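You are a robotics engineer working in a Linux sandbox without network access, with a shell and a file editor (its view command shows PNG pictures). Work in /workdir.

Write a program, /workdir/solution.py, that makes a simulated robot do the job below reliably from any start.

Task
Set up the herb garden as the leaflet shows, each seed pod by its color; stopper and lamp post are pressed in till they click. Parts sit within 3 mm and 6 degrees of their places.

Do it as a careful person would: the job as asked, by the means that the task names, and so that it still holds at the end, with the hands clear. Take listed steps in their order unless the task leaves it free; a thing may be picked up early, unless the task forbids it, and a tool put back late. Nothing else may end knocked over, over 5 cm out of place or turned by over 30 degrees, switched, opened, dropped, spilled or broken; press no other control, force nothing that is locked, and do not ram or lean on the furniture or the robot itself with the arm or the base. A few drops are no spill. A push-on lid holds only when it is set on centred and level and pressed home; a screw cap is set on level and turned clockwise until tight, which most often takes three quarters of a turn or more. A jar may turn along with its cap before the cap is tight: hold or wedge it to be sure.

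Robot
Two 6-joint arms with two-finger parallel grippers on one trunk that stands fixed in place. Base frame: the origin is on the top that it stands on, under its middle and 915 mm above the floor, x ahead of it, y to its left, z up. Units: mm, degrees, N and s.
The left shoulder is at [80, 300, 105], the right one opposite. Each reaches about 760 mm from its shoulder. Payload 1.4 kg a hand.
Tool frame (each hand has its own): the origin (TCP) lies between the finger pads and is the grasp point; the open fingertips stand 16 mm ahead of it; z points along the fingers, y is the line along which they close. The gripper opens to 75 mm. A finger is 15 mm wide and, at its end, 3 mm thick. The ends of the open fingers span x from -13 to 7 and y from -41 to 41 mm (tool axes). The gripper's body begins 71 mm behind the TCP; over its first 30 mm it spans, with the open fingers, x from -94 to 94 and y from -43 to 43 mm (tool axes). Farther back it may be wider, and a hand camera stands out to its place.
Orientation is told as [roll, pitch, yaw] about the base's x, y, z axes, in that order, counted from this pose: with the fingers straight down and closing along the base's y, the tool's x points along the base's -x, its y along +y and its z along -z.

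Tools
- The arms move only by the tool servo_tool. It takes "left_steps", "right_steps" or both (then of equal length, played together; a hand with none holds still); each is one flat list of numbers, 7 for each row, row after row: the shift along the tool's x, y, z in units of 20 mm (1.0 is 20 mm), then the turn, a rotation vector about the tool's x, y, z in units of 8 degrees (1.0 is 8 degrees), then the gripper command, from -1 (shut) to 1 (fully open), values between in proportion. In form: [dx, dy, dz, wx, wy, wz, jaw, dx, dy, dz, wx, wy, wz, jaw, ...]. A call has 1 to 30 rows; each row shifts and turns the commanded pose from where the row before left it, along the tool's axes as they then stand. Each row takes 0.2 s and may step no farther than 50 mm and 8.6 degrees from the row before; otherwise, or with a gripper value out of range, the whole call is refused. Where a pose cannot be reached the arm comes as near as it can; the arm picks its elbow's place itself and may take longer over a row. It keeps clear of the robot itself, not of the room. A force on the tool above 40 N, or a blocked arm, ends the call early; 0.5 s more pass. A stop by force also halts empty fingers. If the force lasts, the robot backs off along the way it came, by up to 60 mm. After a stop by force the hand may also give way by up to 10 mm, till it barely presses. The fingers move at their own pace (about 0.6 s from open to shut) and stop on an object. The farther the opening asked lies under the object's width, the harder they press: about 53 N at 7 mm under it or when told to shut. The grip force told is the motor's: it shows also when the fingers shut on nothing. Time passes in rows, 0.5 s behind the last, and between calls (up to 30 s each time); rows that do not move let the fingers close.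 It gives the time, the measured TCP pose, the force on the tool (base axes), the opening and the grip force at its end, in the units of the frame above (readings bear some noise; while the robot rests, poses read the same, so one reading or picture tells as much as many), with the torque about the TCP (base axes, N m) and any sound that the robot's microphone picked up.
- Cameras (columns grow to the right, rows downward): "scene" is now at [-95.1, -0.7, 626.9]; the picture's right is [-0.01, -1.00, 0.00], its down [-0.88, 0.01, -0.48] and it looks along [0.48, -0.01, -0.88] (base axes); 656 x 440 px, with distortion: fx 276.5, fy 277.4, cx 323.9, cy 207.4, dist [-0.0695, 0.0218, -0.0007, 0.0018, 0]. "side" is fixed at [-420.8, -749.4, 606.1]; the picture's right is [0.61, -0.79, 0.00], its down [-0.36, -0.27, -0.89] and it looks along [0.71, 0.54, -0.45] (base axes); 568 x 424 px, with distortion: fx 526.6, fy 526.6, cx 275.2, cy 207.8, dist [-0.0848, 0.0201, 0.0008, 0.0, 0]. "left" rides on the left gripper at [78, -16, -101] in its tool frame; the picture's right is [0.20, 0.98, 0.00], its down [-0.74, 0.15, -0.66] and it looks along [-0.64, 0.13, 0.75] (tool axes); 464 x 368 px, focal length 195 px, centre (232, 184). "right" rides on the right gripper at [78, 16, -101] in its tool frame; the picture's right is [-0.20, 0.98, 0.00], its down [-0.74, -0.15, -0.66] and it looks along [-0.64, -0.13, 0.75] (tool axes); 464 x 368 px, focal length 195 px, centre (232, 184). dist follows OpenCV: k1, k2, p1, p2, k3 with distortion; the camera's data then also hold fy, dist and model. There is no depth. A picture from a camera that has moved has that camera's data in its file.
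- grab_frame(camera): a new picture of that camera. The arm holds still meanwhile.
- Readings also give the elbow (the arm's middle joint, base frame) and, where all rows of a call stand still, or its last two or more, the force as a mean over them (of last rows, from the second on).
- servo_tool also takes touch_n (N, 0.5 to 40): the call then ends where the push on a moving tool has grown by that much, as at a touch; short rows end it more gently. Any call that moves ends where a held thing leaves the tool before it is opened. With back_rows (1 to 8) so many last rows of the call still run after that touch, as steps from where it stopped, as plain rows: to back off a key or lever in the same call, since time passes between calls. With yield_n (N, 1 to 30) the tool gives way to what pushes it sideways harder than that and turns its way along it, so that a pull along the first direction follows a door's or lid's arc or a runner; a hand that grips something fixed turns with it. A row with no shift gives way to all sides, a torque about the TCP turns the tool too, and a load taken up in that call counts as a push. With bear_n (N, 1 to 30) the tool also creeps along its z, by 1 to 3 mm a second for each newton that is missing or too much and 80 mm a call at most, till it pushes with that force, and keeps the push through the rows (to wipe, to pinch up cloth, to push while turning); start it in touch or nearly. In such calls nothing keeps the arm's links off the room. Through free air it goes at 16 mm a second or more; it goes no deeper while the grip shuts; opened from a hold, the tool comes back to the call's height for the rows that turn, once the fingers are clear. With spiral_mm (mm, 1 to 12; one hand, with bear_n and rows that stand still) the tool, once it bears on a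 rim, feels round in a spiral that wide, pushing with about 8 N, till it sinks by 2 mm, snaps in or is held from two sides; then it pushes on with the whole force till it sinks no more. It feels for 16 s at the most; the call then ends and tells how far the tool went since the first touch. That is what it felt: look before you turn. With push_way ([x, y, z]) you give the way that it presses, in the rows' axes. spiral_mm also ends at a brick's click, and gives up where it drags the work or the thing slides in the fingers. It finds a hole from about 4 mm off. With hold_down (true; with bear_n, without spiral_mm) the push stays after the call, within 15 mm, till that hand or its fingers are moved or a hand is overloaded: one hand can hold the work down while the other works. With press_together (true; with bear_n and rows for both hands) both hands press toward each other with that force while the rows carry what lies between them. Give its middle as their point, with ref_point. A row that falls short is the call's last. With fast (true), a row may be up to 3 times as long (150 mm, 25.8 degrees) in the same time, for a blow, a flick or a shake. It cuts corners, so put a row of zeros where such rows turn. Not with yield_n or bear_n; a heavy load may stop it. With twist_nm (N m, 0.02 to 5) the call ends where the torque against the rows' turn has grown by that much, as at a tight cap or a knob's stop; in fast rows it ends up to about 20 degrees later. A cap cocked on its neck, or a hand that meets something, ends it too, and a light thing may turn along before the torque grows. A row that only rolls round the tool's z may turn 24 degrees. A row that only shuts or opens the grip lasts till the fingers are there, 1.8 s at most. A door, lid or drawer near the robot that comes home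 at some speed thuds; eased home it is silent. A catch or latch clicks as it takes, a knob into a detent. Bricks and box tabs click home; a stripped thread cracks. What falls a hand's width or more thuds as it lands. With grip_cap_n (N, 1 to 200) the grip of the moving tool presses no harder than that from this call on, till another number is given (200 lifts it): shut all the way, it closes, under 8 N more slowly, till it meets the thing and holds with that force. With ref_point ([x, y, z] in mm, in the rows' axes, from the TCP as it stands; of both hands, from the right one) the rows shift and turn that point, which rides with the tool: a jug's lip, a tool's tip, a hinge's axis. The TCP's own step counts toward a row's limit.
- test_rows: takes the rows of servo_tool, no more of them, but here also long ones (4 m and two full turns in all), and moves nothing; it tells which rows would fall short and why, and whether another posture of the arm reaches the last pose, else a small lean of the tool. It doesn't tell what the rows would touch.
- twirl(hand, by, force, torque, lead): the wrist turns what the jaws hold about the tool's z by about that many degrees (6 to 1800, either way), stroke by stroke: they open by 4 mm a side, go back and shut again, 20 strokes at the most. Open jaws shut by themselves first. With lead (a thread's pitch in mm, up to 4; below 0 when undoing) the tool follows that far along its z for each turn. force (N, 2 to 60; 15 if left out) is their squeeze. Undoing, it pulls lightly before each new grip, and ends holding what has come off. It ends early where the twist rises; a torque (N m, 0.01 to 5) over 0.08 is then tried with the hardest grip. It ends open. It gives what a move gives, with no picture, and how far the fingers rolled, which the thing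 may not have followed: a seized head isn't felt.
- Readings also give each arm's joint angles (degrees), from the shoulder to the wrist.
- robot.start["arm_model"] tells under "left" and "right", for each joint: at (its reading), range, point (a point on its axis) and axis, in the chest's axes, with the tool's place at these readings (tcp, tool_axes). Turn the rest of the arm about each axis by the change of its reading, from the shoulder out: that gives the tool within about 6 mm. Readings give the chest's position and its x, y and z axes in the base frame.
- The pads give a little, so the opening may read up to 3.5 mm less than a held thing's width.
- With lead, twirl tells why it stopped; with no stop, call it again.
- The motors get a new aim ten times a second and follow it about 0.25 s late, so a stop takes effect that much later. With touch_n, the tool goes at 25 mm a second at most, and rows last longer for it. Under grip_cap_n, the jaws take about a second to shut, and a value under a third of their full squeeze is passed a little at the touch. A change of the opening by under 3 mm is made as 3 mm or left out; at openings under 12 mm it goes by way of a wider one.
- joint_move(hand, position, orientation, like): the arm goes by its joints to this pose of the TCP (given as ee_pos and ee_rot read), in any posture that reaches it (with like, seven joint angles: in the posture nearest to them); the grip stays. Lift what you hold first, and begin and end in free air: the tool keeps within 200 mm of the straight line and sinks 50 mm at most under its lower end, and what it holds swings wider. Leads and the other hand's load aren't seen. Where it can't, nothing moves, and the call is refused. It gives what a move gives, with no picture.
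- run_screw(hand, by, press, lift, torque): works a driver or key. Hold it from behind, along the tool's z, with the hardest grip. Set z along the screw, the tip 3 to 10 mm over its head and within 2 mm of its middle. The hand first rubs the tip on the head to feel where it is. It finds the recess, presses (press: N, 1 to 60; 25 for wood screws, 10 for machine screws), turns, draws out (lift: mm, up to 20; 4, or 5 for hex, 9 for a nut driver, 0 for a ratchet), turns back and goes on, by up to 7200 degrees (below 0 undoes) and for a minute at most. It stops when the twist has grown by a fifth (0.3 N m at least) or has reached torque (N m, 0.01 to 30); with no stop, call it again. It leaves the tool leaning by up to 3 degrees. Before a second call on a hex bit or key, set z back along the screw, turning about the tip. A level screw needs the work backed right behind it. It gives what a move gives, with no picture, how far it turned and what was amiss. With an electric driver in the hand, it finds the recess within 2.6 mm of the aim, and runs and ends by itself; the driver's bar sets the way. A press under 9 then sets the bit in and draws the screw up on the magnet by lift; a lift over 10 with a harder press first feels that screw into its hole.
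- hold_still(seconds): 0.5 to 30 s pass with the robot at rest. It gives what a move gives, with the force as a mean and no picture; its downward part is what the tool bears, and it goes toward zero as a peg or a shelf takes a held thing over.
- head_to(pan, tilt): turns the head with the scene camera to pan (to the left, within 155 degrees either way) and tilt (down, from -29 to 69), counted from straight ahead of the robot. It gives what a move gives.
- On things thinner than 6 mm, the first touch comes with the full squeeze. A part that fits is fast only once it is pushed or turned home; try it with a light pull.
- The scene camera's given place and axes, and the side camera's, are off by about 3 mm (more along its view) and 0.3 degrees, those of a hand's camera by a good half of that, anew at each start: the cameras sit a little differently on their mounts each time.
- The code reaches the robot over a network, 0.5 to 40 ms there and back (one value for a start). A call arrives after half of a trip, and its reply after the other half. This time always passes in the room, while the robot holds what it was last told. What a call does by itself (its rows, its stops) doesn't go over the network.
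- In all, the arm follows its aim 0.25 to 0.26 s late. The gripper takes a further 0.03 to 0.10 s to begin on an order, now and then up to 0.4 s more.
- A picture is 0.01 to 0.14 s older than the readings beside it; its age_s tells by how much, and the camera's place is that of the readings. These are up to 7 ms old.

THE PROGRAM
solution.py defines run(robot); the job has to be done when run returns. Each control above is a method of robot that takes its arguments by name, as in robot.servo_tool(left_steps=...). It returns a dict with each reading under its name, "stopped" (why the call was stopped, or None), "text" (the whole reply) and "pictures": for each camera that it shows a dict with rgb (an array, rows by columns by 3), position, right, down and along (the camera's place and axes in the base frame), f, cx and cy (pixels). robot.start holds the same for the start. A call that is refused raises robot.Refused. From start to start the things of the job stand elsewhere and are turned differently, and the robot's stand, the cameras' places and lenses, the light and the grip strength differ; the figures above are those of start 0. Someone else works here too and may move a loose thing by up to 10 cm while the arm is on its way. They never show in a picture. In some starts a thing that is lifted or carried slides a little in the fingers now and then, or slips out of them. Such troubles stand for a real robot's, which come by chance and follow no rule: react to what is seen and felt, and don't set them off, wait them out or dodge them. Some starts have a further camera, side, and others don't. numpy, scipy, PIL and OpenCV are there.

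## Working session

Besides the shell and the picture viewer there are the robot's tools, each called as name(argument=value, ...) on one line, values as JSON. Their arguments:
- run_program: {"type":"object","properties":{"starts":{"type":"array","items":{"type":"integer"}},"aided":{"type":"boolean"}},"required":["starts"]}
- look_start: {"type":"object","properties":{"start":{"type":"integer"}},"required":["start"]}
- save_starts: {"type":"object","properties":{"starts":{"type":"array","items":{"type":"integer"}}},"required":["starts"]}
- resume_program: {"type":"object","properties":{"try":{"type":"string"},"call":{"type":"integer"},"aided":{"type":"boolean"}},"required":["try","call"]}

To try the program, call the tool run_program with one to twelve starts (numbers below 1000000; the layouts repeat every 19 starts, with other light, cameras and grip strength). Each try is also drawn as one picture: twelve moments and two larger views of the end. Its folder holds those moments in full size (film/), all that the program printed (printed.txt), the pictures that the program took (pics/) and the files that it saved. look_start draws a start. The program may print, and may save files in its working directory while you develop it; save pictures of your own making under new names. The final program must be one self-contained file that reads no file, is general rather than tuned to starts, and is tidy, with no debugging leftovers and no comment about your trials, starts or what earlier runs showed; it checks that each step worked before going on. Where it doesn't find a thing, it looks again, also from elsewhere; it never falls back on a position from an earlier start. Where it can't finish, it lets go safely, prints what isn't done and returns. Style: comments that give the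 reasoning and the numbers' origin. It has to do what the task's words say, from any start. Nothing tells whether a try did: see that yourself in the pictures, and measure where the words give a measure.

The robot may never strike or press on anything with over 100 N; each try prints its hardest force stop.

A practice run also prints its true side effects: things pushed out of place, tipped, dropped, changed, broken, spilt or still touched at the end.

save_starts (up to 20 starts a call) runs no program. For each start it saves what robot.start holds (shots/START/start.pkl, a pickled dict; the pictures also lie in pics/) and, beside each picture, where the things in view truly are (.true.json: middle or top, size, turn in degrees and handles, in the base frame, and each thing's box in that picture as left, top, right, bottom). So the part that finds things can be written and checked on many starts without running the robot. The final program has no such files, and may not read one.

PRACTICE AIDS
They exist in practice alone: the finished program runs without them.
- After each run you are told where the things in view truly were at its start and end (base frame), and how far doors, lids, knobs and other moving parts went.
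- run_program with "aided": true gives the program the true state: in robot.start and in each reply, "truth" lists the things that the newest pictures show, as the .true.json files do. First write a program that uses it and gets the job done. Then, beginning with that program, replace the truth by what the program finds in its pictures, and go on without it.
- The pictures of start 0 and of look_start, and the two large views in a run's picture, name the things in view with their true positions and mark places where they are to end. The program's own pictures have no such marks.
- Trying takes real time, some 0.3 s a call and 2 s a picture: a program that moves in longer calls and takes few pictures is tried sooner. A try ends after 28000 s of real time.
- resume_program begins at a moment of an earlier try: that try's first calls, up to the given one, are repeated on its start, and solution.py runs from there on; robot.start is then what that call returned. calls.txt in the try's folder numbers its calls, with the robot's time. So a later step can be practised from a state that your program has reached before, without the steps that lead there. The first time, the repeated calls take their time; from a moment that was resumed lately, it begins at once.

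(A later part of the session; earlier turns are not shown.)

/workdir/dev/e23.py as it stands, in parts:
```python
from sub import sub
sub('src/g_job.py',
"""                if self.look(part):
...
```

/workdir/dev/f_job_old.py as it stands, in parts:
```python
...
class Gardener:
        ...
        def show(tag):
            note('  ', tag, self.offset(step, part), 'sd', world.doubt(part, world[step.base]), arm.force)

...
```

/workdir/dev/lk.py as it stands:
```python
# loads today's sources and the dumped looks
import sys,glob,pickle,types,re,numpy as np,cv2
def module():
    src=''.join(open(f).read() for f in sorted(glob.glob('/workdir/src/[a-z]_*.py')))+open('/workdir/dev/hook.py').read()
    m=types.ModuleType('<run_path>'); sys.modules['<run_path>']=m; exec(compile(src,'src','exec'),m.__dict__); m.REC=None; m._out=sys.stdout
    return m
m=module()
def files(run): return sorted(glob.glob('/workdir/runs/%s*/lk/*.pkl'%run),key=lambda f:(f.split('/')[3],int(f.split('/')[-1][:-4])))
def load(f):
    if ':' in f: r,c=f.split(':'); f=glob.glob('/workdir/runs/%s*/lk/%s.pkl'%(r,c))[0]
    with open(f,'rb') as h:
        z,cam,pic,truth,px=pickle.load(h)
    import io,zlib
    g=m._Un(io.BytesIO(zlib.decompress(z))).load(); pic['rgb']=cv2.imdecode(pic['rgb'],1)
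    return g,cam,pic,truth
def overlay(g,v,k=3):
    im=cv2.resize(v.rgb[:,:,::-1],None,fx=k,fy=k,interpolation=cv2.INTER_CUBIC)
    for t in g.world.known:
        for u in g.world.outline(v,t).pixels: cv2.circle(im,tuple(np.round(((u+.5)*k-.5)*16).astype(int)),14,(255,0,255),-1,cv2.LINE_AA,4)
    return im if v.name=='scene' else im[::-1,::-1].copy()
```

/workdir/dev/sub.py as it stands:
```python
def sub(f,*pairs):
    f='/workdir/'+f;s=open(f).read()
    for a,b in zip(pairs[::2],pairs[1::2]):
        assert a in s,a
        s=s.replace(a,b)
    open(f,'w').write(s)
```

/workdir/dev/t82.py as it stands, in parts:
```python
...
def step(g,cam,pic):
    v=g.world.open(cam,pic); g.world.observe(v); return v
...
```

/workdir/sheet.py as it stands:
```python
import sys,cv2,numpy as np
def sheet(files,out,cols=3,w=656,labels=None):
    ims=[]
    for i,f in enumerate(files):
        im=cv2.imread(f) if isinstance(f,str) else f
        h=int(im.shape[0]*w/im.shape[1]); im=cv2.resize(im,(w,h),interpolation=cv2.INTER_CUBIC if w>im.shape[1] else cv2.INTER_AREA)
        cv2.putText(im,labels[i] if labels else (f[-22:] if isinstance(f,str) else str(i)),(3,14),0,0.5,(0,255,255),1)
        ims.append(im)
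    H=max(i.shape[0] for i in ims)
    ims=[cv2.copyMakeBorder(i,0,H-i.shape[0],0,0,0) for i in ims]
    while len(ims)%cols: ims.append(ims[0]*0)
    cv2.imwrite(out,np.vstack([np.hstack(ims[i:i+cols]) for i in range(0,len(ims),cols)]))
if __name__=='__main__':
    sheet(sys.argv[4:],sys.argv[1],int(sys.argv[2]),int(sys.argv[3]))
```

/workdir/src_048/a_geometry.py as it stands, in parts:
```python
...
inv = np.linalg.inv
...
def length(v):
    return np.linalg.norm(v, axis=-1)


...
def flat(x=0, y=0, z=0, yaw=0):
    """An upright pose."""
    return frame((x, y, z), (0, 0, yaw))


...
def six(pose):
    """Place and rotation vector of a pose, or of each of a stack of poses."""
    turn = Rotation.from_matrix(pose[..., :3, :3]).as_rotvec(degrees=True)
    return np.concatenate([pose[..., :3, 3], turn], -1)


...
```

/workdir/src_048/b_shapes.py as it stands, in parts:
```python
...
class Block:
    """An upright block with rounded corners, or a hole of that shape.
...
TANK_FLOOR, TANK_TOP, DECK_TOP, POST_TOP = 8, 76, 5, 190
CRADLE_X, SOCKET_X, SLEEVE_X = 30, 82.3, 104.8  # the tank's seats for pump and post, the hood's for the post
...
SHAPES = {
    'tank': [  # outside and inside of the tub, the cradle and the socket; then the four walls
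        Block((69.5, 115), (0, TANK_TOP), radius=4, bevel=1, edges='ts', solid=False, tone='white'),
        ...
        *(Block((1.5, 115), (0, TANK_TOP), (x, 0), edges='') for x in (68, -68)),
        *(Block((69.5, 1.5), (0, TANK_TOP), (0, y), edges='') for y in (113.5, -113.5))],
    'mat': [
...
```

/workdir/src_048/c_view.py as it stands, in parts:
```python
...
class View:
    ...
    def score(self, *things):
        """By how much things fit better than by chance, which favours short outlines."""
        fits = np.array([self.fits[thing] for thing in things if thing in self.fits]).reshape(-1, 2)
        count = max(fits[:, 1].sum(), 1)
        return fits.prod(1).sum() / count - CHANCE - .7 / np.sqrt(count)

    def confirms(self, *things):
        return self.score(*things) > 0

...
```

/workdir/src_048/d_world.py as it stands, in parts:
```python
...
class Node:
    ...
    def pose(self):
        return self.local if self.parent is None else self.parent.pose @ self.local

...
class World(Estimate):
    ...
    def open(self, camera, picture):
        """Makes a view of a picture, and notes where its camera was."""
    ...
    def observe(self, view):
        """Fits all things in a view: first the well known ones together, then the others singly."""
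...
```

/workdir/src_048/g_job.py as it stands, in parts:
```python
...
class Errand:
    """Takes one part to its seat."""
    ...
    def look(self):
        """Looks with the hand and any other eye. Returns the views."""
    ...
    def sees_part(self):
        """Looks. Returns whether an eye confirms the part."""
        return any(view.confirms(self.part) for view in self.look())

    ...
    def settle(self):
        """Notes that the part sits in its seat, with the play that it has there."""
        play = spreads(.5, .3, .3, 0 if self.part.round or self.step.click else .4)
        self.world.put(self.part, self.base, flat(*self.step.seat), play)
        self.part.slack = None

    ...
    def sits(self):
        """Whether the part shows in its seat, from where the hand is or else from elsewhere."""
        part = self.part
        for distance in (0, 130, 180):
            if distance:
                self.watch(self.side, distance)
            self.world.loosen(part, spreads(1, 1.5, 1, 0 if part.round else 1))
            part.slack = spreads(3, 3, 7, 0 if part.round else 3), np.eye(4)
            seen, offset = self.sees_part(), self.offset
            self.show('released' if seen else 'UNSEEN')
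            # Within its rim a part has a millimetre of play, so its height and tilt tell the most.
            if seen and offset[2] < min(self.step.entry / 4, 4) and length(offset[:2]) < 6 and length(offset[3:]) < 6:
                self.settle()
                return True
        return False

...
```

```bash
cd /workdir && cat > dev/t83.py <<'EOF'
import glob,re,sys,numpy as np,collections
H={'pump':16,'deck':7,'dipstick':54,'pod':36,'hood':14}
R=collections.defaultdict(list)
for d in sorted(glob.glob('/workdir/runs/04[0-9]*')+glob.glob('/workdir/runs/03[4-9]*')):
    try: L=open(d+'/out.txt').read().split('\n')
    except: continue
    cur=None
    for i,l in enumerate(L):
        if l.startswith('=='): cur=l.split(); cur='pod' if cur[2]=='pod' else cur[1]
        if l.strip().startswith('released') and cur in H:
            v=np.array([float(x) for x in re.findall(r'-?\d+\.?\d*',l.split('TRUE')[0])])[:6]
            h=H[cur]; top=v[:2]+np.radians([v[4],-v[3]])*h
            R[cur].append((np.hypot(*v[:2]),np.hypot(*top),v[2],np.linalg.norm(v[3:]),d.split('/')[-1],l.split('TRUE')[-1]))
for k,r in R.items():
    a=np.array([x[:4] for x in r]); print(k,len(r),'foot',np.percentile(a[:,0],[50,90,99,100]).round(1),'top',np.percentile(a[:,1],[50,90,99,100]).round(1),'z',np.percentile(a[:,2],[0,1,50,99,100]).round(1),'ang',np.percentile(a[:,3],[50,90,99,100]).round(1))
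    for x in r:
        if x[1]>2.8 or x[3]>4: print('    ',np.round(x[:4],1),*x[4:])
EOF
python dev/t83.py
```

```text
pump 90 foot [3.6 4.6 5.6 5.8] top [2.8 3.8 4.7 4.9] z [-4.2 -4.1 -2.2 -0.4  0. ] ang [2.8 3.3 3.9 4.1]
     [ 3.7  3.  -2.4  2.8] 034_start14  [335.0, 43.0] z8 t0 y12 sc0.29
     [ 5.3  4.4 -3.6  3.4] 034_start20  [332.0, 49.0] z8 t0 y-2 sc0.26
     [ 3.8  3.1 -2.7  2.7] 034_start21  [322.0, 34.0] z8 t0 y-11 sc0.24
     [ 3.8  3.  -2.7  2.9] 034_start3  [339.0, 41.0] z8 t0 y11 sc0.29
     [ 4.3  3.5 -2.6  3. ] 034_start4  [331.0, 46.0] z8 t0 y-1 sc0.28
     [ 4.7  3.8 -3.1  3.3] 034_start40  [322.0, 34.0] z8 t0 y-10 sc0.26
     [ 4.4  3.5 -2.8  3.5] 034_start44  [324.0, 49.0] z8 t0 y-4 sc0.29
     [ 4.8  4.2 -3.9  2.3] 034_start53  [338.0, 29.0] z8 t0 y-12 sc0.26
     [ 3.8  3.4 -4.   1.4] 035_start100  [324.0, 22.0] z8 t0 y-19 sc0.24
     [ 5.1  4.3 -3.5  3. ] 035_start101  [324.0, 49.0] z8 t0 y-4 sc0.26
     [ 3.9  3.1 -2.5  3. ] 035_start102  [352.0, 34.0] z8 t0 y-2 sc0.29
     [ 3.9  3.  -2.4  3.3] 035_start105  [322.0, 52.0] z8 t0 y-2 sc0.32
     [ 3.7  3.1 -2.6  2.7] 035_start3  [339.0, 41.0] z8 t0 y9 sc0.28
     [ 3.9  3.1 -2.8  3.1] 035_start44  [324.0, 49.0] z8 t0 y-3 sc0.28
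     [ 4.2  3.4 -2.5  2.7] 037_start109  [335.0, 43.0] z8 t0 y13 sc0.28
     [ 4.   3.  -3.   3.3] 037_start110  [338.0, 29.0] z8 t0 y-12 sc0.26
     [ 3.7  3.1 -2.3  2.5] 037_start111  [322.0, 48.0] z8 t0 y-1 sc0.27
     [ 4.1  3.4 -2.7  2.6] 037_start113  [315.0, 44.0] z8 t0 y-6 sc0.30
     [ 4.1  3.3 -2.8  3.1] 037_start115  [331.0, 49.0] z8 t0 y-2 sc0.27
     [ 5.6  4.7 -4.2  3.4] 037_start116  [322.0, 33.0] z8 t0 y-10 sc0.27
     [ 4.4  3.7 -2.8  2.7] 037_start44  [324.0, 50.0] z8 t0 y-4 sc0.27
     [ 4.4  3.5 -3.   3.1] 038_start118  [331.0, 45.0] z8 t0 y-1 sc0.28
     [ 4.3  3.2 -2.4  4.1] 041_start200  [322.0, 53.0] z8 t0 y-1 sc0.29
     [ 4.6  4.  -3.4  2.3] 041_start202  [291.0, 41.0] z8 t0 y-8 sc0.25
     [ 4.1  3.4 -3.   2.4] 041_start205  [338.0, 29.0] z8 t0 y-12 sc0.26
     [ 4.   3.  -2.2  3.7] 041_start208  [315.0, 44.0] z8 t0 y-7 sc0.31
     [ 3.8  3.1 -2.4  2.9] 041_start209  [337.0, 62.0] z8 t0 y2 sc0.26
     [ 3.9  3.  -2.3  3.3] 041_start210  [331.0, 49.0] z8 t0 y-2 sc0.28
     [ 3.8  3.  -3.   3.1] 041_start211  [322.0, 33.0] z8 t0 y-11 sc0.31
     [ 3.7  3.1 -2.3  2.4] 042_start200  [323.0, 53.0] z8 t0 y-2 sc0.30
     [ 4.6  3.8 -1.9  2.8] 042_start209  [338.0, 61.0] z8 t0 y2 sc0.25
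     [ 4.2  3.2 -2.4  3.7] 042_start210  [331.0, 49.0] z8 t0 y-2 sc0.28
     [ 3.7  3.  -2.5  2.7] 043_start200  [323.0, 52.0] z8 t0 y-1 sc0.34
     [ 4.9  4.1 -3.4  3. ] 043_start202  [291.0, 41.0] z8 t0 y-8 sc0.28
     [ 3.9  3.  -3.1  3.2] 043_start212  [339.0, 42.0] z8 t0 y10 sc0.26
     [ 4.4  3.5 -2.9  3.2] 043_start213  [331.0, 46.0] z8 t0 y-1 sc0.28
     [ 5.8  4.9 -4.1  3.1] 043_start216  [352.0, 35.0] z8 t0 y-2 sc0.27
     [ 3.5  2.8 -2.1  2.8] 048_start220  [340.0, 35.0] z8 t0 y-6 sc0.31
     [ 3.7  3.  -2.9  2.5] 048_start222  [275.0, 45.0] z8 t0 y-4 sc0.32
     [ 4.1  3.3 -3.1  2.8] 048_start223  [335.0, 43.0] z8 t0 y13 sc0.22
     [ 3.9  3.  -2.6  3.2] 048_start224  [337.0, 29.0] z8 t0 y-12 sc0.29
     [ 4.5  3.7 -3.6  2.9] 048_start226  [347.0, 45.0] z8 t0 y4 sc0.28
     [ 3.6  2.8 -2.5  2.8] 048_start227  [315.0, 44.0] z8 t0 y-7 sc0.26
     [ 4.2  3.4 -3.6  2.9] 048_start228  [337.0, 61.0] z8 t0 y2 sc0.25
     [ 4.8  4.  -3.   3. ] 048_start229  [332.0, 49.0] z8 t0 y-2 sc0.27
deck 90 foot [0.8 1.2 2.1 5.7] top [0.8 1.3 2.  5.7] z [-2.4 -1.2 -0.1  1.3  1.3] ang [0.2 0.5 0.7 1. ]
     [ 5.7  5.7 -2.4  1. ] 048_start223  [307.0, 36.0] z66 t0 y13 sc0.39
dipstick 94 foot [0.7 1.5 7.1 7.4] top [ 0.9  1.7 10.1 10.6] z [-4.2 -3.3 -0.5  4.5  4.8] ang [0.6 1.4 7.5 7.9]
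     [1.2 3.9 4.5 3.6] 043_start209  [360.0, -22.0] z21 t0 y13 sc0.46
     [1.2 4.2 3.5 3.6] 043_start209  [360.0, -22.0] z21 t0 y13 sc0.39
     [ 6.2 10.1 -2.3  7.4] 048_start225  [334.0, -34.0] z21 t0 y-82 sc-0.47
     [ 7.1  9.6 -2.   6.5] 048_start225  [334.0, -34.0] z21 t0 y-82 sc-0.40
     [ 7.4 10.6 -2.3  7.9] 048_start225  [334.0, -34.0] z21 t0 y-82 sc-0.40
pod 436 foot [0.7 1.3 1.9 2.1] top [0.7 1.3 1.7 2.1] z [-1.5 -1.4 -0.1  1.   1.7] ang [0.4 0.9 1.3 1.6]
hood 52 foot [0.9 1.9 2.5 2.5] top [1.  2.3 2.6 2.7] z [-5.2 -3.5  0.1  3.8  3.9] ang [1.6 2.1 2.9 3.1]
```

```bash
cd /workdir && d=$(ls -d runs/048*229*); awk '/== pump/{f=1} f{print; n++} /== deck/{exit}' $d/out.txt | tail -8 | cut -c1-170; cat dev/crop.py | head -30; sed -n 120,167p src/c_view.py; sed -n 1,94p src/b_shapes.py
```

```text
   look 34 left pump 0.53 | all 0.50
   seated [ 0.  -4.   0.3  0.5 -0.5 -0. ] [-2.9  3.4 -2.1] TRUE [332.0, 49.0] z8 t0 y-2
   glide [-1.4 -1.1 -0.1  0.  -0.  -0. ] [-0.2  0.  -2.8]
      weigh hand 0.16 -> 0.23
   look 38 left  | all 0.51
   released [ 4.8  0.6 -3.   0.6 -2.8 -1. ] [-0.2  0.  -2.8] TRUE [332.0, 49.0] z8 t0 y-2 sc0.27
## call 38 t 229
== deck tank
import sys,cv2,glob,os,pickle,numpy as np
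sys.path[:0]=['/workdir']
from sheet import sheet
# crop.py RUN cols width x0,y0,x1,y1(in 0..1) calls...
if os.path.exists('/workdir/v/a.png'): os.remove('/workdir/v/a.png')
b=[float(v) for v in sys.argv[4].split(',')];ims=[];L=[];run=sys.argv[1]
for c in sys.argv[5:]:
    if ':' in c: run,c=c.split(':')
    d='/workdir/runs/'+run; d=d if os.path.isdir(d) else glob.glob(d+'*')[0]
    c=min((int(f[:-4]) for f in os.listdir(d+'/lk')),key=lambda n:abs(n-int(c)-.1));L.append(str(c))
    z,cam,p,truth,px=pickle.load(open('%s/lk/%d.pkl'%(d,c),'rb'))
    im=cv2.resize(cv2.imdecode(p['rgb'],1)[:,:,::-1],None,fx=4,fy=4,interpolation=cv2.INTER_CUBIC)
    for u in px: cv2.circle(im,tuple(np.round(((u+.5)*4-.5)*16).astype(int)),16,(255,0,255),-1,cv2.LINE_AA,4)
    if cam!='scene': im=im[::-1,::-1]
    H,W=im.shape[:2];ims.append(im[int(b[1]*H):int(b[3]*H),int(b[0]*W):int(b[2]*W)].copy())
sheet(ims,'/workdir/v/a.png',int(sys.argv[2]),int(sys.argv[3]),L)


class Outline:
    """The edges of a shape that a camera can see, at a pose in the camera's frame."""

    def __init__(self, view, blocks, pose, screens=()):
        eye = inv(pose)[:3, 3]
        columns = []
        for block in blocks:
            points, along, out, shades = block.outline(eye)
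            keep = np.ones(len(points), bool)
            for other in blocks:
                if other.solid and other is not block and not (block.hole and other.holds(block)):
                    keep &= ~behind(other.planes, eye, points, 1.5 + 2 * other.bevel)
            extra = np.full(len(points), block.spacing), np.full(len(points), block.tone or '', 'U8')
            columns.append([column[keep] for column in (points, along, out, shades, *extra)])
        self.view = view
        self.points, self.along, self.out, self.shades, self.spacings, self.tones = map(np.concatenate, zip(*columns))
        self.place(pose)
        self.whole = self.weights.sum()  # with nothing in the way
        if screens:
            self.keep(in_sight(view, screens, at(pose, self.points)))
            self.place(pose)

    def keep(self, chosen):
        """Drops all but the chosen points."""
        for name in ('points', 'along', 'out', 'shades', 'spacings', 'tones'):
            setattr(self, name, getattr(self, name)[chosen])

    def place(self, pose):
        """Projects the points, and notes how their pixels move with a step of the pose."""
        seen = at(pose, self.points)
        self.pixels = self.view.pixels(seen)
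        shift = np.stack([(self.view.pixels(seen + .1 * axis) - self.pixels) / .1 for axis in pose[:3, :3].T], -1)
        self.motion = np.concatenate([shift, np.radians(np.cross(self.points[:, None], shift))], -1)
        along, out = ((shift @ way[..., None])[..., 0] for way in (self.along, self.out))
        across = unit(along)[:, ::-1] * (1, -1)
        self.normals = across * np.sign((across * out).sum(1))[:, None]
        # Points less than 3 pixels apart tell much the same, so they share one weight.
        self.weights = np.minimum(length(along) * self.spacings / 3, 1)


def in_sight(view, screens, points):
    """Which points are in the picture and not hidden. A screen is (planes, depth)."""
    clear = view.shows(points)
    for planes, depth in screens:
        clear[clear] = ~behind(planes, np.zeros(3), points[clear], depth)
    return clear


# -------------------------------------------------------------------- shapes

class Block:
    """An upright block with rounded corners, or a hole of that shape.

    half: half its size along x and y. edges: which outlines show in pictures, of
    t(op), b(ottom) and s(ides); a capital adds those within the silhouette. taper: how
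    much narrower its foot is. solid: whether it hides things and is an obstacle. tone:
    its colour. shade: 1 if it is always lighter than what lies beside it, -1 if darker.
    """

    def __init__(self, half, heights, middle=(0, 0), radius=0, bevel=0, taper=0, edges='tbs',
                 hole=False, solid=True, tone=None, shade=0):
        self.half, self.middle = np.array(half, float), np.array([*middle, 0.])
        self.bottom, self.top = heights
        self.radius, self.bevel, self.taper, self.edges = radius, bevel, taper, edges
        self.hole, self.solid, self.tone, self.shade = hole, solid and not hole, tone, shade
        self.core = np.array([*self.half - radius, 0])
        self.slope = taper / (self.top - self.bottom)
        self.spacing = np.clip(self.half.sum() / 14, 2, 8)  # some 50 points round a block
        # Points and outward normals round the block: a side and a corner at a time.
        points, normals = [], []
        for quarter, corner in enumerate(self.core * [(1, 1, 0), (-1, 1, 0), (-1, -1, 0), (1, -1, 0)]):
            out, along = flat(yaw=90 * quarter)[:3, :2].T
            for share in self.shares(2 * abs(self.core @ along)):
                points.append(corner + radius * out - along * share * 2 * abs(self.core @ along))
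                normals.append(out)
            for share in self.shares(radius * np.pi / 2):
                normals.append(flat(yaw=90 * (quarter + share))[:3, 0])
                points.append(corner + radius * normals[-1])
        self.rim, self.normals = np.array(points) + self.middle, np.array(normals)
        self.corners = self.middle + list(itertools.product(*zip(-self.half, self.half), heights))
        # Bounding planes (normal, offset), to tell what the block hides.
        around = np.array([flat(yaw=yaw)[:3, 0] for yaw in np.arange(0, 360, 22.5 if radius > 4 else 90)])
        offsets = around @ self.middle + abs(around) @ self.core + radius - self.slope * self.top
        self.planes = np.vstack([np.c_[around - self.slope * UP, offsets],
                                 [*UP, self.top], [*-UP, -self.bottom]])

    def shares(self, span):
        """Evenly spread places along an edge of this length, from 0 to 1."""
        count = int(span / self.spacing + .5)
        return (np.arange(count) + .5) / max(count, 1)

    def outline(self, eye):
        """Points of the edges that face an eye: place, direction, outward normal, shade."""
        found = [(np.zeros((0, 3)),) * 3 + (np.zeros(0),)]
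        side = unit(self.normals - self.slope * UP) * (-1 if self.hole else 1)
        along = np.cross(UP, self.normals)
        for key, height, cap, inset in (('t', self.top, UP, 0), ('b', self.bottom, -UP, self.taper)):
            if key in self.edges.lower():
                points = self.rim - inset * self.normals + height * UP
                sight = unit(eye - points)
                cap_shows, side_shows = sight @ cap > 0, (sight * side).sum(1) > 0
                crease = cap_shows & side_shows
                out = unit(np.cross(along, sight))
                out *= np.sign((out * (cap + side)).sum(1))[:, None]
                # A bevel draws the outline in from the sharp corner.
                points = points + self.bevel * (np.where(crease[:, None], unit(cap + side), out) - cap - side)
                keep = cap_shows | side_shows if key.upper() in self.edges else cap_shows != side_shows
                found.append((points[keep], along[keep], out[keep], np.where(crease, 0, self.shade)[keep]))
        shares = self.shares(self.top - self.bottom)[:, None] if 's' in self.edges.lower() else []
        for hand in (1, -1) if len(shares) else ():
            # The upright line at which the line of sight grazes the block.
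            head = self.middle + self.top * UP
            out = unit(np.cross(UP, eye - head)) * hand
            for _ in range(3):
                corner = head + np.sign(out) * self.core
                sight = (eye - corner) * [1, 1, 0]
                cosine = (self.radius + self.slope * (eye - corner)[2]) / max(length(sight), 1e-6)
                out = unit(cosine * unit(sight) + hand * np.sqrt(max(0, 1 - cosine ** 2)) * np.cross(UP, unit(sight)))
            if abs(cosine) < 1:
                down = (self.bottom - self.top) * UP - self.taper * out
                found.append((corner + self.radius * out + shares * down, unit(down) + 0 * shares,
                              out + 0 * shares, np.full(len(shares), self.shade)))
        beside = (eye - self.middle) * [1, 1, 0]
        # The nearest upright edge shows where both of its sides are well in view.
        if 'S' in self.edges and (abs(beside[:2]) > self.half + .2 * length(beside)).all():
            corner = self.middle + np.sign(beside) * (self.core + .7 * self.radius) + self.top * UP
            found.append((corner + shares * (self.bottom - self.top) * UP, UP + 0 * shares,
                          unit(np.cross(UP, beside)) + 0 * shares, np.zeros(len(shares))))
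        return [np.concatenate(column) for column in zip(*found)]

    def moved(self, shift):
        """A shifted copy."""
        return Block(self.half, (self.bottom + shift[2], self.top + shift[2]), (self.middle + shift)[:2], self.radius,
                     self.bevel, self.taper, self.edges, self.hole, self.solid, self.tone, self.shade)

    def holds(self, other):
        """Whether another block's middle lies within this one."""
        return self.distance(other.middle + UP * (other.bottom + other.top) / 2) < 0

    def distance(self, points):
```

```bash
cd /workdir && python dev/crop.py 048_start229 3 600 .25,.25,.75,.85 34 38 048_start226:38 && ls -la v/a.png
```

```text
-rw-r--r-- 1 agent agent 993709 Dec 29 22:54 v/a.png
```

View /workdir/v/a.png

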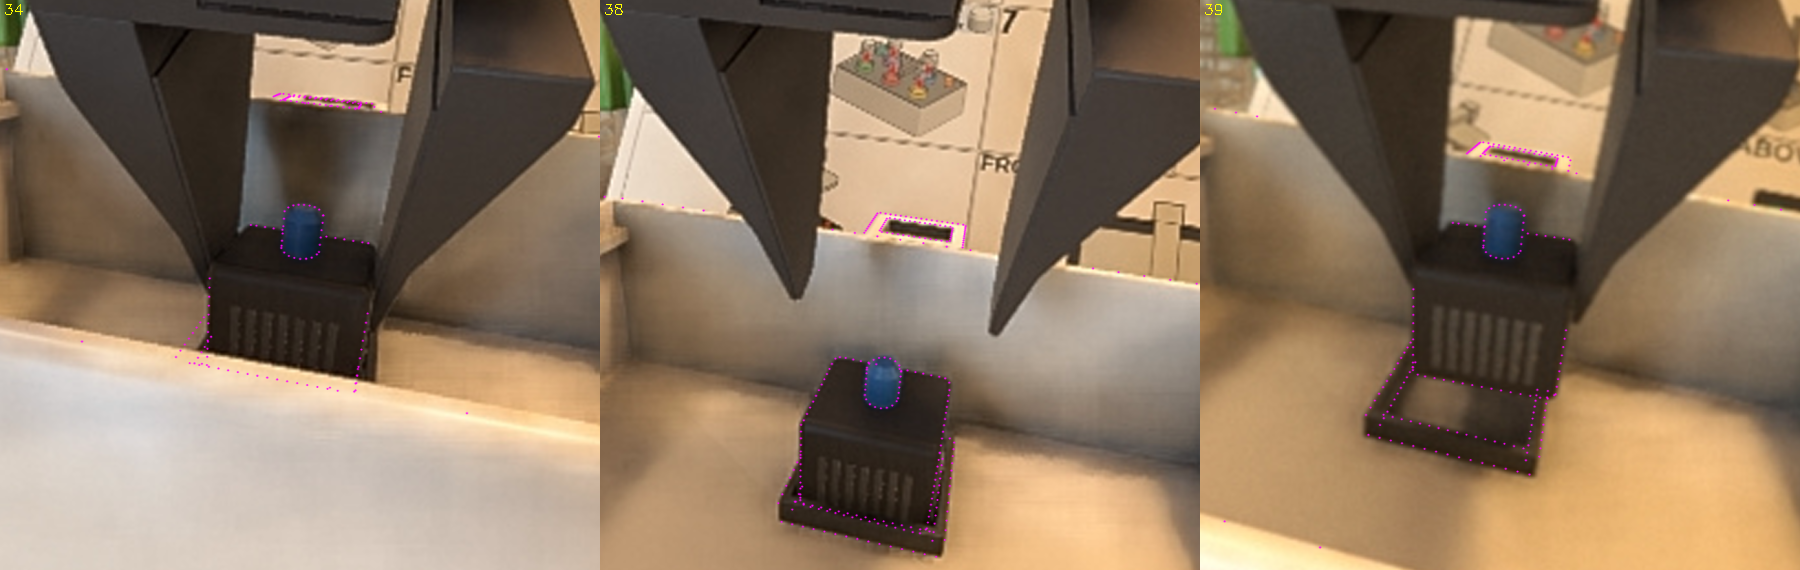

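```bash
cd /workdir && export PYTHONPATH=/workdir/dev:$PYTHONPATH && python - <<'EOF'
from sub import sub
sub('src/b_shapes.py', """    'tank': [  # outside and inside of the tub, the cradle and the socket; then the four walls""",
"""    'tank': [  # outside and inside of the tub, the cradle and the socket; then the tub's walls and the cradle's front""",
"""        *(Block((69.5, 1.5), (0, TANK_TOP), (0, y), edges='') for y in (113.5, -113.5))],""",
"""        *(Block((69.5, 1.5), (0, TANK_TOP), (0, y), edges='') for y in (113.5, -113.5)),
        Block((1.5, 24), (TANK_FLOOR, 13.2), (CRADLE_X - 18.3, 0), edges='')],""")
EOF
cd dev && cat > t84.py <<'EOF'
from lk import *
import io
m._out=io.StringIO()
for d in sorted(glob.glob('/workdir/runs/04[38]*')):
    L=open(d+'/out.txt').read().split('\n'); n=None
    for l in L:
        if l.strip().startswith('look'): n=int(l.split()[1])
        if l.strip().startswith('released'): old=l; break
    g,cam,pic,truth=load('%s/lk/%d.pkl'%(d,n)); w=g.world; p=w['pump']
    v=w.open(cam,pic); w.observe(v)
    print(d[-12:],m.six(m.inv(w['tank'].pose@m.flat(m.CRADLE_X,0,8))@p.pose),'%.2f'%v.score(p),'old',old[12:46],old[-6:], ['%.2f'%x for x in v.fits['tank' and w['tank']]])
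EOF
python t84.py
```

```text
043_start200 [ 2.5 -0.8 -2.  -0.2 -1.7 -0.3] 0.35 old [ 3.7 -0.6 -2.5  0.1 -2.7 -0.1] [  sc0.34 ['0.54', '147.15']
043_start202 [ 4.9  0.8 -3.5  0.3 -2.8 -0.8] 0.28 old [ 4.8  0.9 -3.4  0.4 -2.9 -0.7] [- sc0.28 ['0.53', '145.12']
043_start203 [ 2.2 -0.1 -1.2  0.2 -2.3 -0.8] 0.29 old [ 2.9 -0.  -1.4  0.3 -2.8 -0.6] [- sc0.29 ['0.57', '147.12']
043_start208 [ 2.6  0.7 -1.6  0.4 -2.3 -0.7] 0.27 old [ 3.3  0.7 -1.8  0.4 -3.  -0.5] [- sc0.28 ['0.54', '146.12']
043_start209 [ 2.5  0.5 -1.7  0.5 -2.  -1. ] 0.29 old [ 3.2  0.6 -1.8  0.6 -2.9 -0.9] [- sc0.28 ['0.54', '145.70']
043_start212 [ 2.9  0.3 -3.   0.3 -1.9 -0.3] 0.26 old [ 3.9  0.4 -3.1  0.3 -3.2 -0.2] [  sc0.26 ['0.52', '147.01']
043_start213 [ 4.1  0.8 -3.1  0.5 -2.5 -0.9] 0.28 old [ 4.3  0.8 -2.9  0.5 -3.1 -0.8] [- sc0.28 ['0.53', '146.86']
043_start214 [ 2.6  0.9 -1.6  0.8 -2.6 -0.7] 0.34 old [ 2.8  0.9 -1.6  0.8 -2.7 -0.7] [  sc0.28 ['0.57', '144.14']
043_start215 [ 3.2  0.9 -2.   0.5 -2.6 -0.7] 0.27 old [ 3.1  0.9 -1.9  0.5 -2.4 -0.7] [- sc0.27 ['0.54', '145.76']
043_start216 [ 4.7  1.  -3.8  0.6 -2.2 -0.6] 0.27 old [ 5.7  1.  -4.1  0.6 -3.  -0.6] [  sc0.27 ['0.52', '145.39']
043_start217 [ 1.6  1.  -1.2  0.8 -1.9 -0.2] 0.31 old [ 2.3  1.1 -1.4  0.9 -2.6 -0. ] [  sc0.27 ['0.56', '144.28']
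043_start218 [ 2.4  0.8 -0.8  0.6 -2.1 -0.4] 0.26 old [ 2.6  0.8 -1.1  0.6 -2.3 -0.3] [- sc0.24 ['0.51', '143.31']
048_start219 [ 2.1  0.8 -1.5  0.7 -1.5 -0.9] 0.27 old [ 3.   0.9 -1.7  0.8 -2.4 -0.8] [  sc0.28 ['0.55', '147.79']
048_start220 [ 2.8 -0.7 -1.8 -0.1 -2.  -0.6] 0.33 old [ 3.5 -0.5 -2.1  0.3 -2.7 -0.5] [- sc0.31 ['0.54', '143.55']
048_start221 [ 2.4  0.6 -2.   0.4 -2.1 -0.3] 0.27 old [ 3.4  0.7 -2.1  0.6 -3.2 -0.1] [- sc0.28 ['0.55', '146.76']
048_start222 [ 3.6 -0.4 -2.9  0.1 -2.4  0.3] 0.32 old [ 3.7 -0.4 -2.9  0.1 -2.5  0.2] [- sc0.32 ['0.56', '148.67']
048_start223 [ 3.9  0.7 -3.   0.5 -2.9 -0.5] 0.23 old [ 4.   0.7 -3.1  0.5 -2.7 -0.5] [- sc0.22 ['0.54', '147.51']
048_start224 [ 2.3  1.2 -2.3  0.9 -1.8 -0.1] 0.31 old [ 3.7  1.3 -2.6  0.8 -3.1 -0.2] [- sc0.29 ['0.54', '145.82']
048_start225 [ 2.9  0.8 -1.4  0.4 -2.2 -1.2] 0.29 old [ 3.   0.8 -1.5  0.4 -2.2 -1.1] [  sc0.29 ['0.54', '147.02']
048_start226 [ 4.6 -0.7 -3.6 -0.4 -3.  -1. ] 0.27 old [ 4.4 -0.7 -3.6 -0.3 -2.7 -0.9] [- sc0.28 ['0.53', '145.98']
048_start227 [ 3.3  0.9 -2.5  0.3 -2.3 -0.7] 0.27 old [ 3.5  0.9 -2.5  0.2 -2.8 -0.4] [- sc0.26 ['0.55', '144.96']
048_start228 [ 4.3  0.1 -3.6 -0.1 -2.7 -0.3] 0.25 old [ 4.2 -0.  -3.6 -0.  -2.9 -0.1] [  sc0.25 ['0.54', '142.31']
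048_start229 [ 2.7  0.5 -2.2  0.2 -1.7 -1.2] 0.28 old [ 4.8  0.6 -3.   0.6 -2.8 -1. ] [- sc0.27 ['0.50', '135.75']
048_start230 [ 2.4  1.  -1.8  0.8 -2.3 -0. ] 0.29 old [ 2.6  0.9 -1.7  0.8 -2.8  0.1] [- sc0.28 ['0.56', '145.04']
```

```bash
cd /workdir && cp src_048/b_shapes.py src/b_shapes.py && export PYTHONPATH=/workdir/dev:$PYTHONPATH && python - <<'EOF'
from sub import sub
sub('src/g_job.py', """            seen, offset = self.sees_part(), self.offset
            self.show('released' if seen else 'UNSEEN')
            # Within its rim a part has a millimetre of play, so its height and tilt tell the most.
            if seen and offset[2] < min(self.step.entry / 4, 4) and length(offset[:2]) < 6 and length(offset[3:]) < 6:
                self.settle()
                return True
""", """            # The hand's own close view comes last, and may overrule the other hand's.
            views = [self.gardener.look(eye) for eye in self.eyes]
            seen, offset = any(view.confirms(part) for view in views), self.offset
            self.show('released' if seen else 'UNSEEN')
            # The task allows 3 mm and 6 degrees. A square part cannot be that far aside within its
            # rim, but one view may misjudge its distance by 6 mm, so its height and tilt tell the most.
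            near = length(offset[:2]) < (3 if part.round else 7) and length(offset[3:]) < 6
            if seen and near and offset[2] < min(self.step.entry / 4, 4):
                self.settle()
                return True
""")
EOF
diff -r src src_048; cd dev; cat > t85.py <<'EOF'
# released checks with slack for both eyes, on recorded looks
from lk import *
import io
m._out=io.StringIO()
for d in sorted(glob.glob('/workdir/runs/04[138]*')):
    L=open(d+'/out.txt').read().split('\n'); ns=[]; cur=None
    for l in L:
        if l.startswith('=='): cur=l.split()[1]
        if l.strip().startswith('glide'): ns=[]
        if l.strip().startswith('look'): ns.append(int(l.split()[1]))
        if l.strip().startswith('released') and cur in('hood','dipstick') and len(ns)==2:
            g,cam,pic,truth=load('%s/lk/%d.pkl'%(d,ns[0])); w=g.world; p=w[cur]; sl=p.slack
            st=next(s for s in m.STEPS if s.part==cur); e=m.Errand(g,st)
            v=w.open(cam,pic); w.observe(v); a=v.score(p)
            _,cam,pic,_=load('%s/lk/%d.pkl'%(d,ns[1])); v=w.open(cam,pic); w.observe(v)
            old=np.array([float(x) for x in re.findall(r'-?\d+\.?\d*',l.split('TRUE')[0])])[:6]
            if abs(old-e.offset).max()>.7 or abs(old).max()>2.5: print(d[-12:],cur,e.offset,'%.2f %.2f'%(a,v.score(p)),'old',old)
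EOF
python t85.py
```

```text
diff -r src/g_job.py src_048/g_job.py
409,411c409
<             # The hand's own close view comes last, and may overrule the other hand's.
<             views = [self.gardener.look(eye) for eye in self.eyes]
<             seen, offset = any(view.confirms(part) for view in views), self.offset
---
>             seen, offset = self.sees_part(), self.offset
413,416c411,412
<             # The task allows 3 mm and 6 degrees. A square part cannot be that far aside within its
<             # rim, but one view may misjudge its distance by 6 mm, so its height and tilt tell the most.
<             near = length(offset[:2]) < (3 if part.round else 7) and length(offset[3:]) < 6
<             if seen and near and offset[2] < min(self.step.entry / 4, 4):
---
>             # Within its rim a part has a millimetre of play, so its height and tilt tell the most.
>             if seen and offset[2] < min(self.step.entry / 4, 4) and length(offset[:2]) < 6 and length(offset[3:]) < 6:
041_start202 dipstick [ 0.9  0.6 -0.8  0.8 -2.2  0. ] 0.24 0.44 old [ 1.2  0.8 -0.7  0.9 -2.6  0. ]
041_start204 hood [-0.3 -1.  -0.9  0.  -2.   0.1] 0.15 0.21 old [-0.2 -0.9 -1.3 -1.7 -0.1 -0.7]
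041_start205 hood [-0.5  1.1 -1.1 -0.4 -1.  -0.5] 0.28 0.27 old [ 0.4  0.  -1.3 -0.7 -0.8 -0.6]
041_start206 dipstick [ 1.5 -0.1 -4.4 -0.5  0.1  0. ] 0.26 0.41 old [ 1.6 -0.2 -4.2 -0.6  0.2  0. ]
041_start207 hood [-1.8 -0.   0.6 -0.4 -1.3 -0.5] 0.23 0.24 old [-1.3  0.9  0.3  0.3 -1.   0.7]
043_start202 hood [-1.2  0.9  0.6  0.6 -2.1 -0.2] 0.20 0.28 old [ 0.5  1.7  1.3  0.1 -1.1  0.5]
043_start208 hood [ 0.3 -1.2 -1.7 -0.4 -1.8 -0.8] 0.27 0.20 old [ 0.1 -0.2 -1.5 -0.3 -1.7 -0.7]
043_start209 dipstick [-0.4  1.   3.2 -2.1 -1.5 -0. ] -0.90 0.46 old [ 0.9 -1.5  4.8 -0.3  0.1  0. ]
043_start213 hood [ 4.1 -1.5 -2.  -2.3  3.6 -1.7] 0.12 0.08 old [-0.2 -0.5  1.4  0.1  0.8  0.9]
043_start218 hood [-0.9 -0.3 -2.9  0.4  0.1 -1.5] 0.32 0.22 old [-0.8 -0.1 -1.4  0.1 -0.1 -1.6]
048_start221 hood [ 0.3 -1.7  1.1 -0.  -0.8 -0.2] 0.24 0.20 old [-0.4 -0.4  1.2 -0.1 -1.   0.9]
048_start223 dipstick [-1.   0.9  3.4  0.9 -2.7  0. ] -0.90 0.46 old [ 2.6  0.7  2.7 -0.6 -0.9 -0. ]
048_start224 hood [-1.   0.8 -0.3 -0.7 -1.2 -0.4] 0.26 0.25 old [-0.7 -0.2 -0.5 -0.7 -1.1 -0.5]
048_start225 dipstick [-4.1 -4.  -1.2  0.5 -1.2  0. ] 0.29 0.48 old [-5.2 -3.4 -2.3 -5.5 -5.  -0.2]
048_start226 dipstick [ 2.8  1.6 -0.8  0.6 -3.1  0. ] -0.90 0.40 old [ 3.7  2.1  3.1  0.8 -1.5  0. ]
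```

```bash
cd /workdir && export PYTHONPATH=/workdir/dev:$PYTHONPATH && python - <<'EOF'
from sub import sub
sub('src/g_job.py', """            # The task allows 3 mm and 6 degrees. A square part cannot be that far aside within its
            # rim, but one view may misjudge its distance by 6 mm, so its height and tilt tell the most.
            near = length(offset[:2]) < (3 if part.round else 7) and length(offset[3:]) < 6
""", """            # Within its rim a part has a millimetre of play, so its height and tilt tell the most.
            # One view may misjudge its place by 3 mm, or by 6 if it is as dark as the pump.
            near = length(offset[:2]) < (4 if part.round else 7) and length(offset[3:]) < 6
""")
EOF
cat build.py; python build.py final && wc -l solution.py && awk 'length>120{print FILENAME": "FNR}' solution.py; grep -n "note(\|show(\|checkpoint\|tilt_of\|REC\b" solution.py; python -m pyflakes solution.py 2>/dev/null; python -c "import ast;ast.parse(open('solution.py').read())"; sed -n 1,125p solution.py
```

```text
#!/usr/bin/env python
# build.py [final] [stop=N] [resume=RUN:CALL]
import sys,glob,re
opt=dict(a.split('=') if '=' in a else (a,1) for a in sys.argv[1:])
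s=''.join(open(f).read() for f in sorted(glob.glob('/workdir/src/[a-z]_*.py')))
if 'final' in opt:
    s=''.join(l for l in s.splitlines(True) if not re.match(r'\s*(note|checkpoint|self\.show)\(',l))
else:
    res=None
    if 'resume' in opt:
        r,c=opt['resume'].split(':');res=glob.glob('/workdir/runs/%s*'%r)[0]+'/state_%s.pkl'%c
    s+=open('/workdir/dev/hook.py').read()+'STOP=%s\nRESUME=%r\n'%(opt.get('stop'),res)
    if 'exp' in opt: s+=open('/workdir/dev/%s.py'%opt['exp']).read()
open('/workdir/solution.py','w').write(s);compile(s,'solution.py','exec');print(len(s.splitlines()),'lines')
1925 lines
1925 solution.py
"""Sets up the herb garden: pump, deck, dipstick, stopper, pods, domes, post, hood.

The arms' readings are millimetres and degrees off, and the fits are about a
millimetre, so the cameras do the measuring. Every thing is a few simple blocks
whose outlines are fitted to the edges in the pictures. One Kalman filter keeps
the poses of all things, hands and cameras, so that a held part is known relative
to its seat. Each part is then looked at, gripped, lined up over its seat, lowered
by feel, let go and looked at again. What is not where it was is searched for, and
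a step that goes wrong is begun anew.

Units are mm, degrees and N. Poses are 4 x 4 matrices. A thing's own frame has its
origin in the middle of its foot, x toward its back, y to its left and z up.
"""
import contextlib
import functools
import itertools
from typing import NamedTuple

import cv2
import numpy as np
from scipy.spatial import ConvexHull
from scipy.spatial.transform import Rotation

UP = np.array([0., 0., 1.])
HAND_DOWN = np.diag([-1., 1., -1., 1.])  # the tool's axes at roll = pitch = yaw = 0
SIGN, OTHER = {'left': 1, 'right': -1}, {'left': 'right', 'right': 'left'}
inv = np.linalg.inv


# ------------------------------------------------------------------ geometry

def length(v):
    return np.linalg.norm(v, axis=-1)


def unit(v):
    return v / np.maximum(length(v), 1e-9)[..., None]


def frame(place=(0, 0, 0), turn=(0, 0, 0)):
    """The pose at a place, turned by a rotation vector."""
    pose = np.eye(4)
    pose[:3, :3] = cv2.Rodrigues(np.radians(np.array(turn, float)))[0]
    pose[:3, 3] = place
    return pose


def flat(x=0, y=0, z=0, yaw=0):
    """An upright pose."""
    return frame((x, y, z), (0, 0, yaw))


def from_axes(place, axes):
    """The pose with these three axes, which may be rounded."""
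    u, _, vt = np.linalg.svd(np.transpose(axes))
    pose = frame(place)
    pose[:3, :3] = u @ vt
    return pose


def six(pose):
    """Place and rotation vector of a pose, or of each of a stack of poses."""
    turn = Rotation.from_matrix(pose[..., :3, :3]).as_rotvec(degrees=True)
    return np.concatenate([pose[..., :3, 3], turn], -1)


def nudge(step):
    """The inverse of six()."""
    return frame(step[:3], step[3:])


def at(pose, points):
    """Points of a frame, told in the frame that its pose is given in."""
    points = np.asarray(points, float)
    moved = points @ np.swapaxes(pose[..., :3, :3], -1, -2)
    return moved + (pose[..., None, :3, 3] if points.ndim > 1 else pose[..., :3, 3])


def skew(v):
    """The matrix of the cross product with v."""
    return np.array([[0, -v[2], v[1]], [v[2], 0, -v[0]], [-v[1], v[0], 0]])


def adjoint(pose):
    """Turns a small step of a frame into the same motion told in the outer frame."""
    turn = pose[:3, :3]
    return np.block([[turn, np.radians(skew(pose[:3, 3]) @ turn)], [0 * turn, turn]])


def yaw_of(pose):
    return np.degrees(np.arctan2(pose[1, 0], pose[0, 0]))


def wrap(angle):
    return (angle + 180) % 360 - 180


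def raised(pose, height):
    return flat(z=height) @ pose


def hand_pose(place, yaw, lean):
    """A hand that heads along yaw, its fingers leaning forward from straight down."""
    return flat(*place, yaw) @ frame(turn=(0, -lean, 0)) @ HAND_DOWN


# -------------------------------------------------------------------- shapes

class Block:
    """An upright block with rounded corners, or a hole of that shape.

    half: half its size along x and y. edges: which outlines show in pictures, of
    t(op), b(ottom) and s(ides); a capital adds those within the silhouette. taper: how
    much narrower its foot is. solid: whether it hides things and is an obstacle. tone:
    its colour. shade: 1 if it is always lighter than what lies beside it, -1 if darker.
    """

    def __init__(self, half, heights, middle=(0, 0), radius=0, bevel=0, taper=0, edges='tbs',
                 hole=False, solid=True, tone=None, shade=0):
        self.half, self.middle = np.array(half, float), np.array([*middle, 0.])
        self.bottom, self.top = heights
        self.radius, self.bevel, self.taper, self.edges = radius, bevel, taper, edges
        self.hole, self.solid, self.tone, self.shade = hole, solid and not hole, tone, shade
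        self.core = np.array([*self.half - radius, 0])
        self.slope = taper / (self.top - self.bottom)
```

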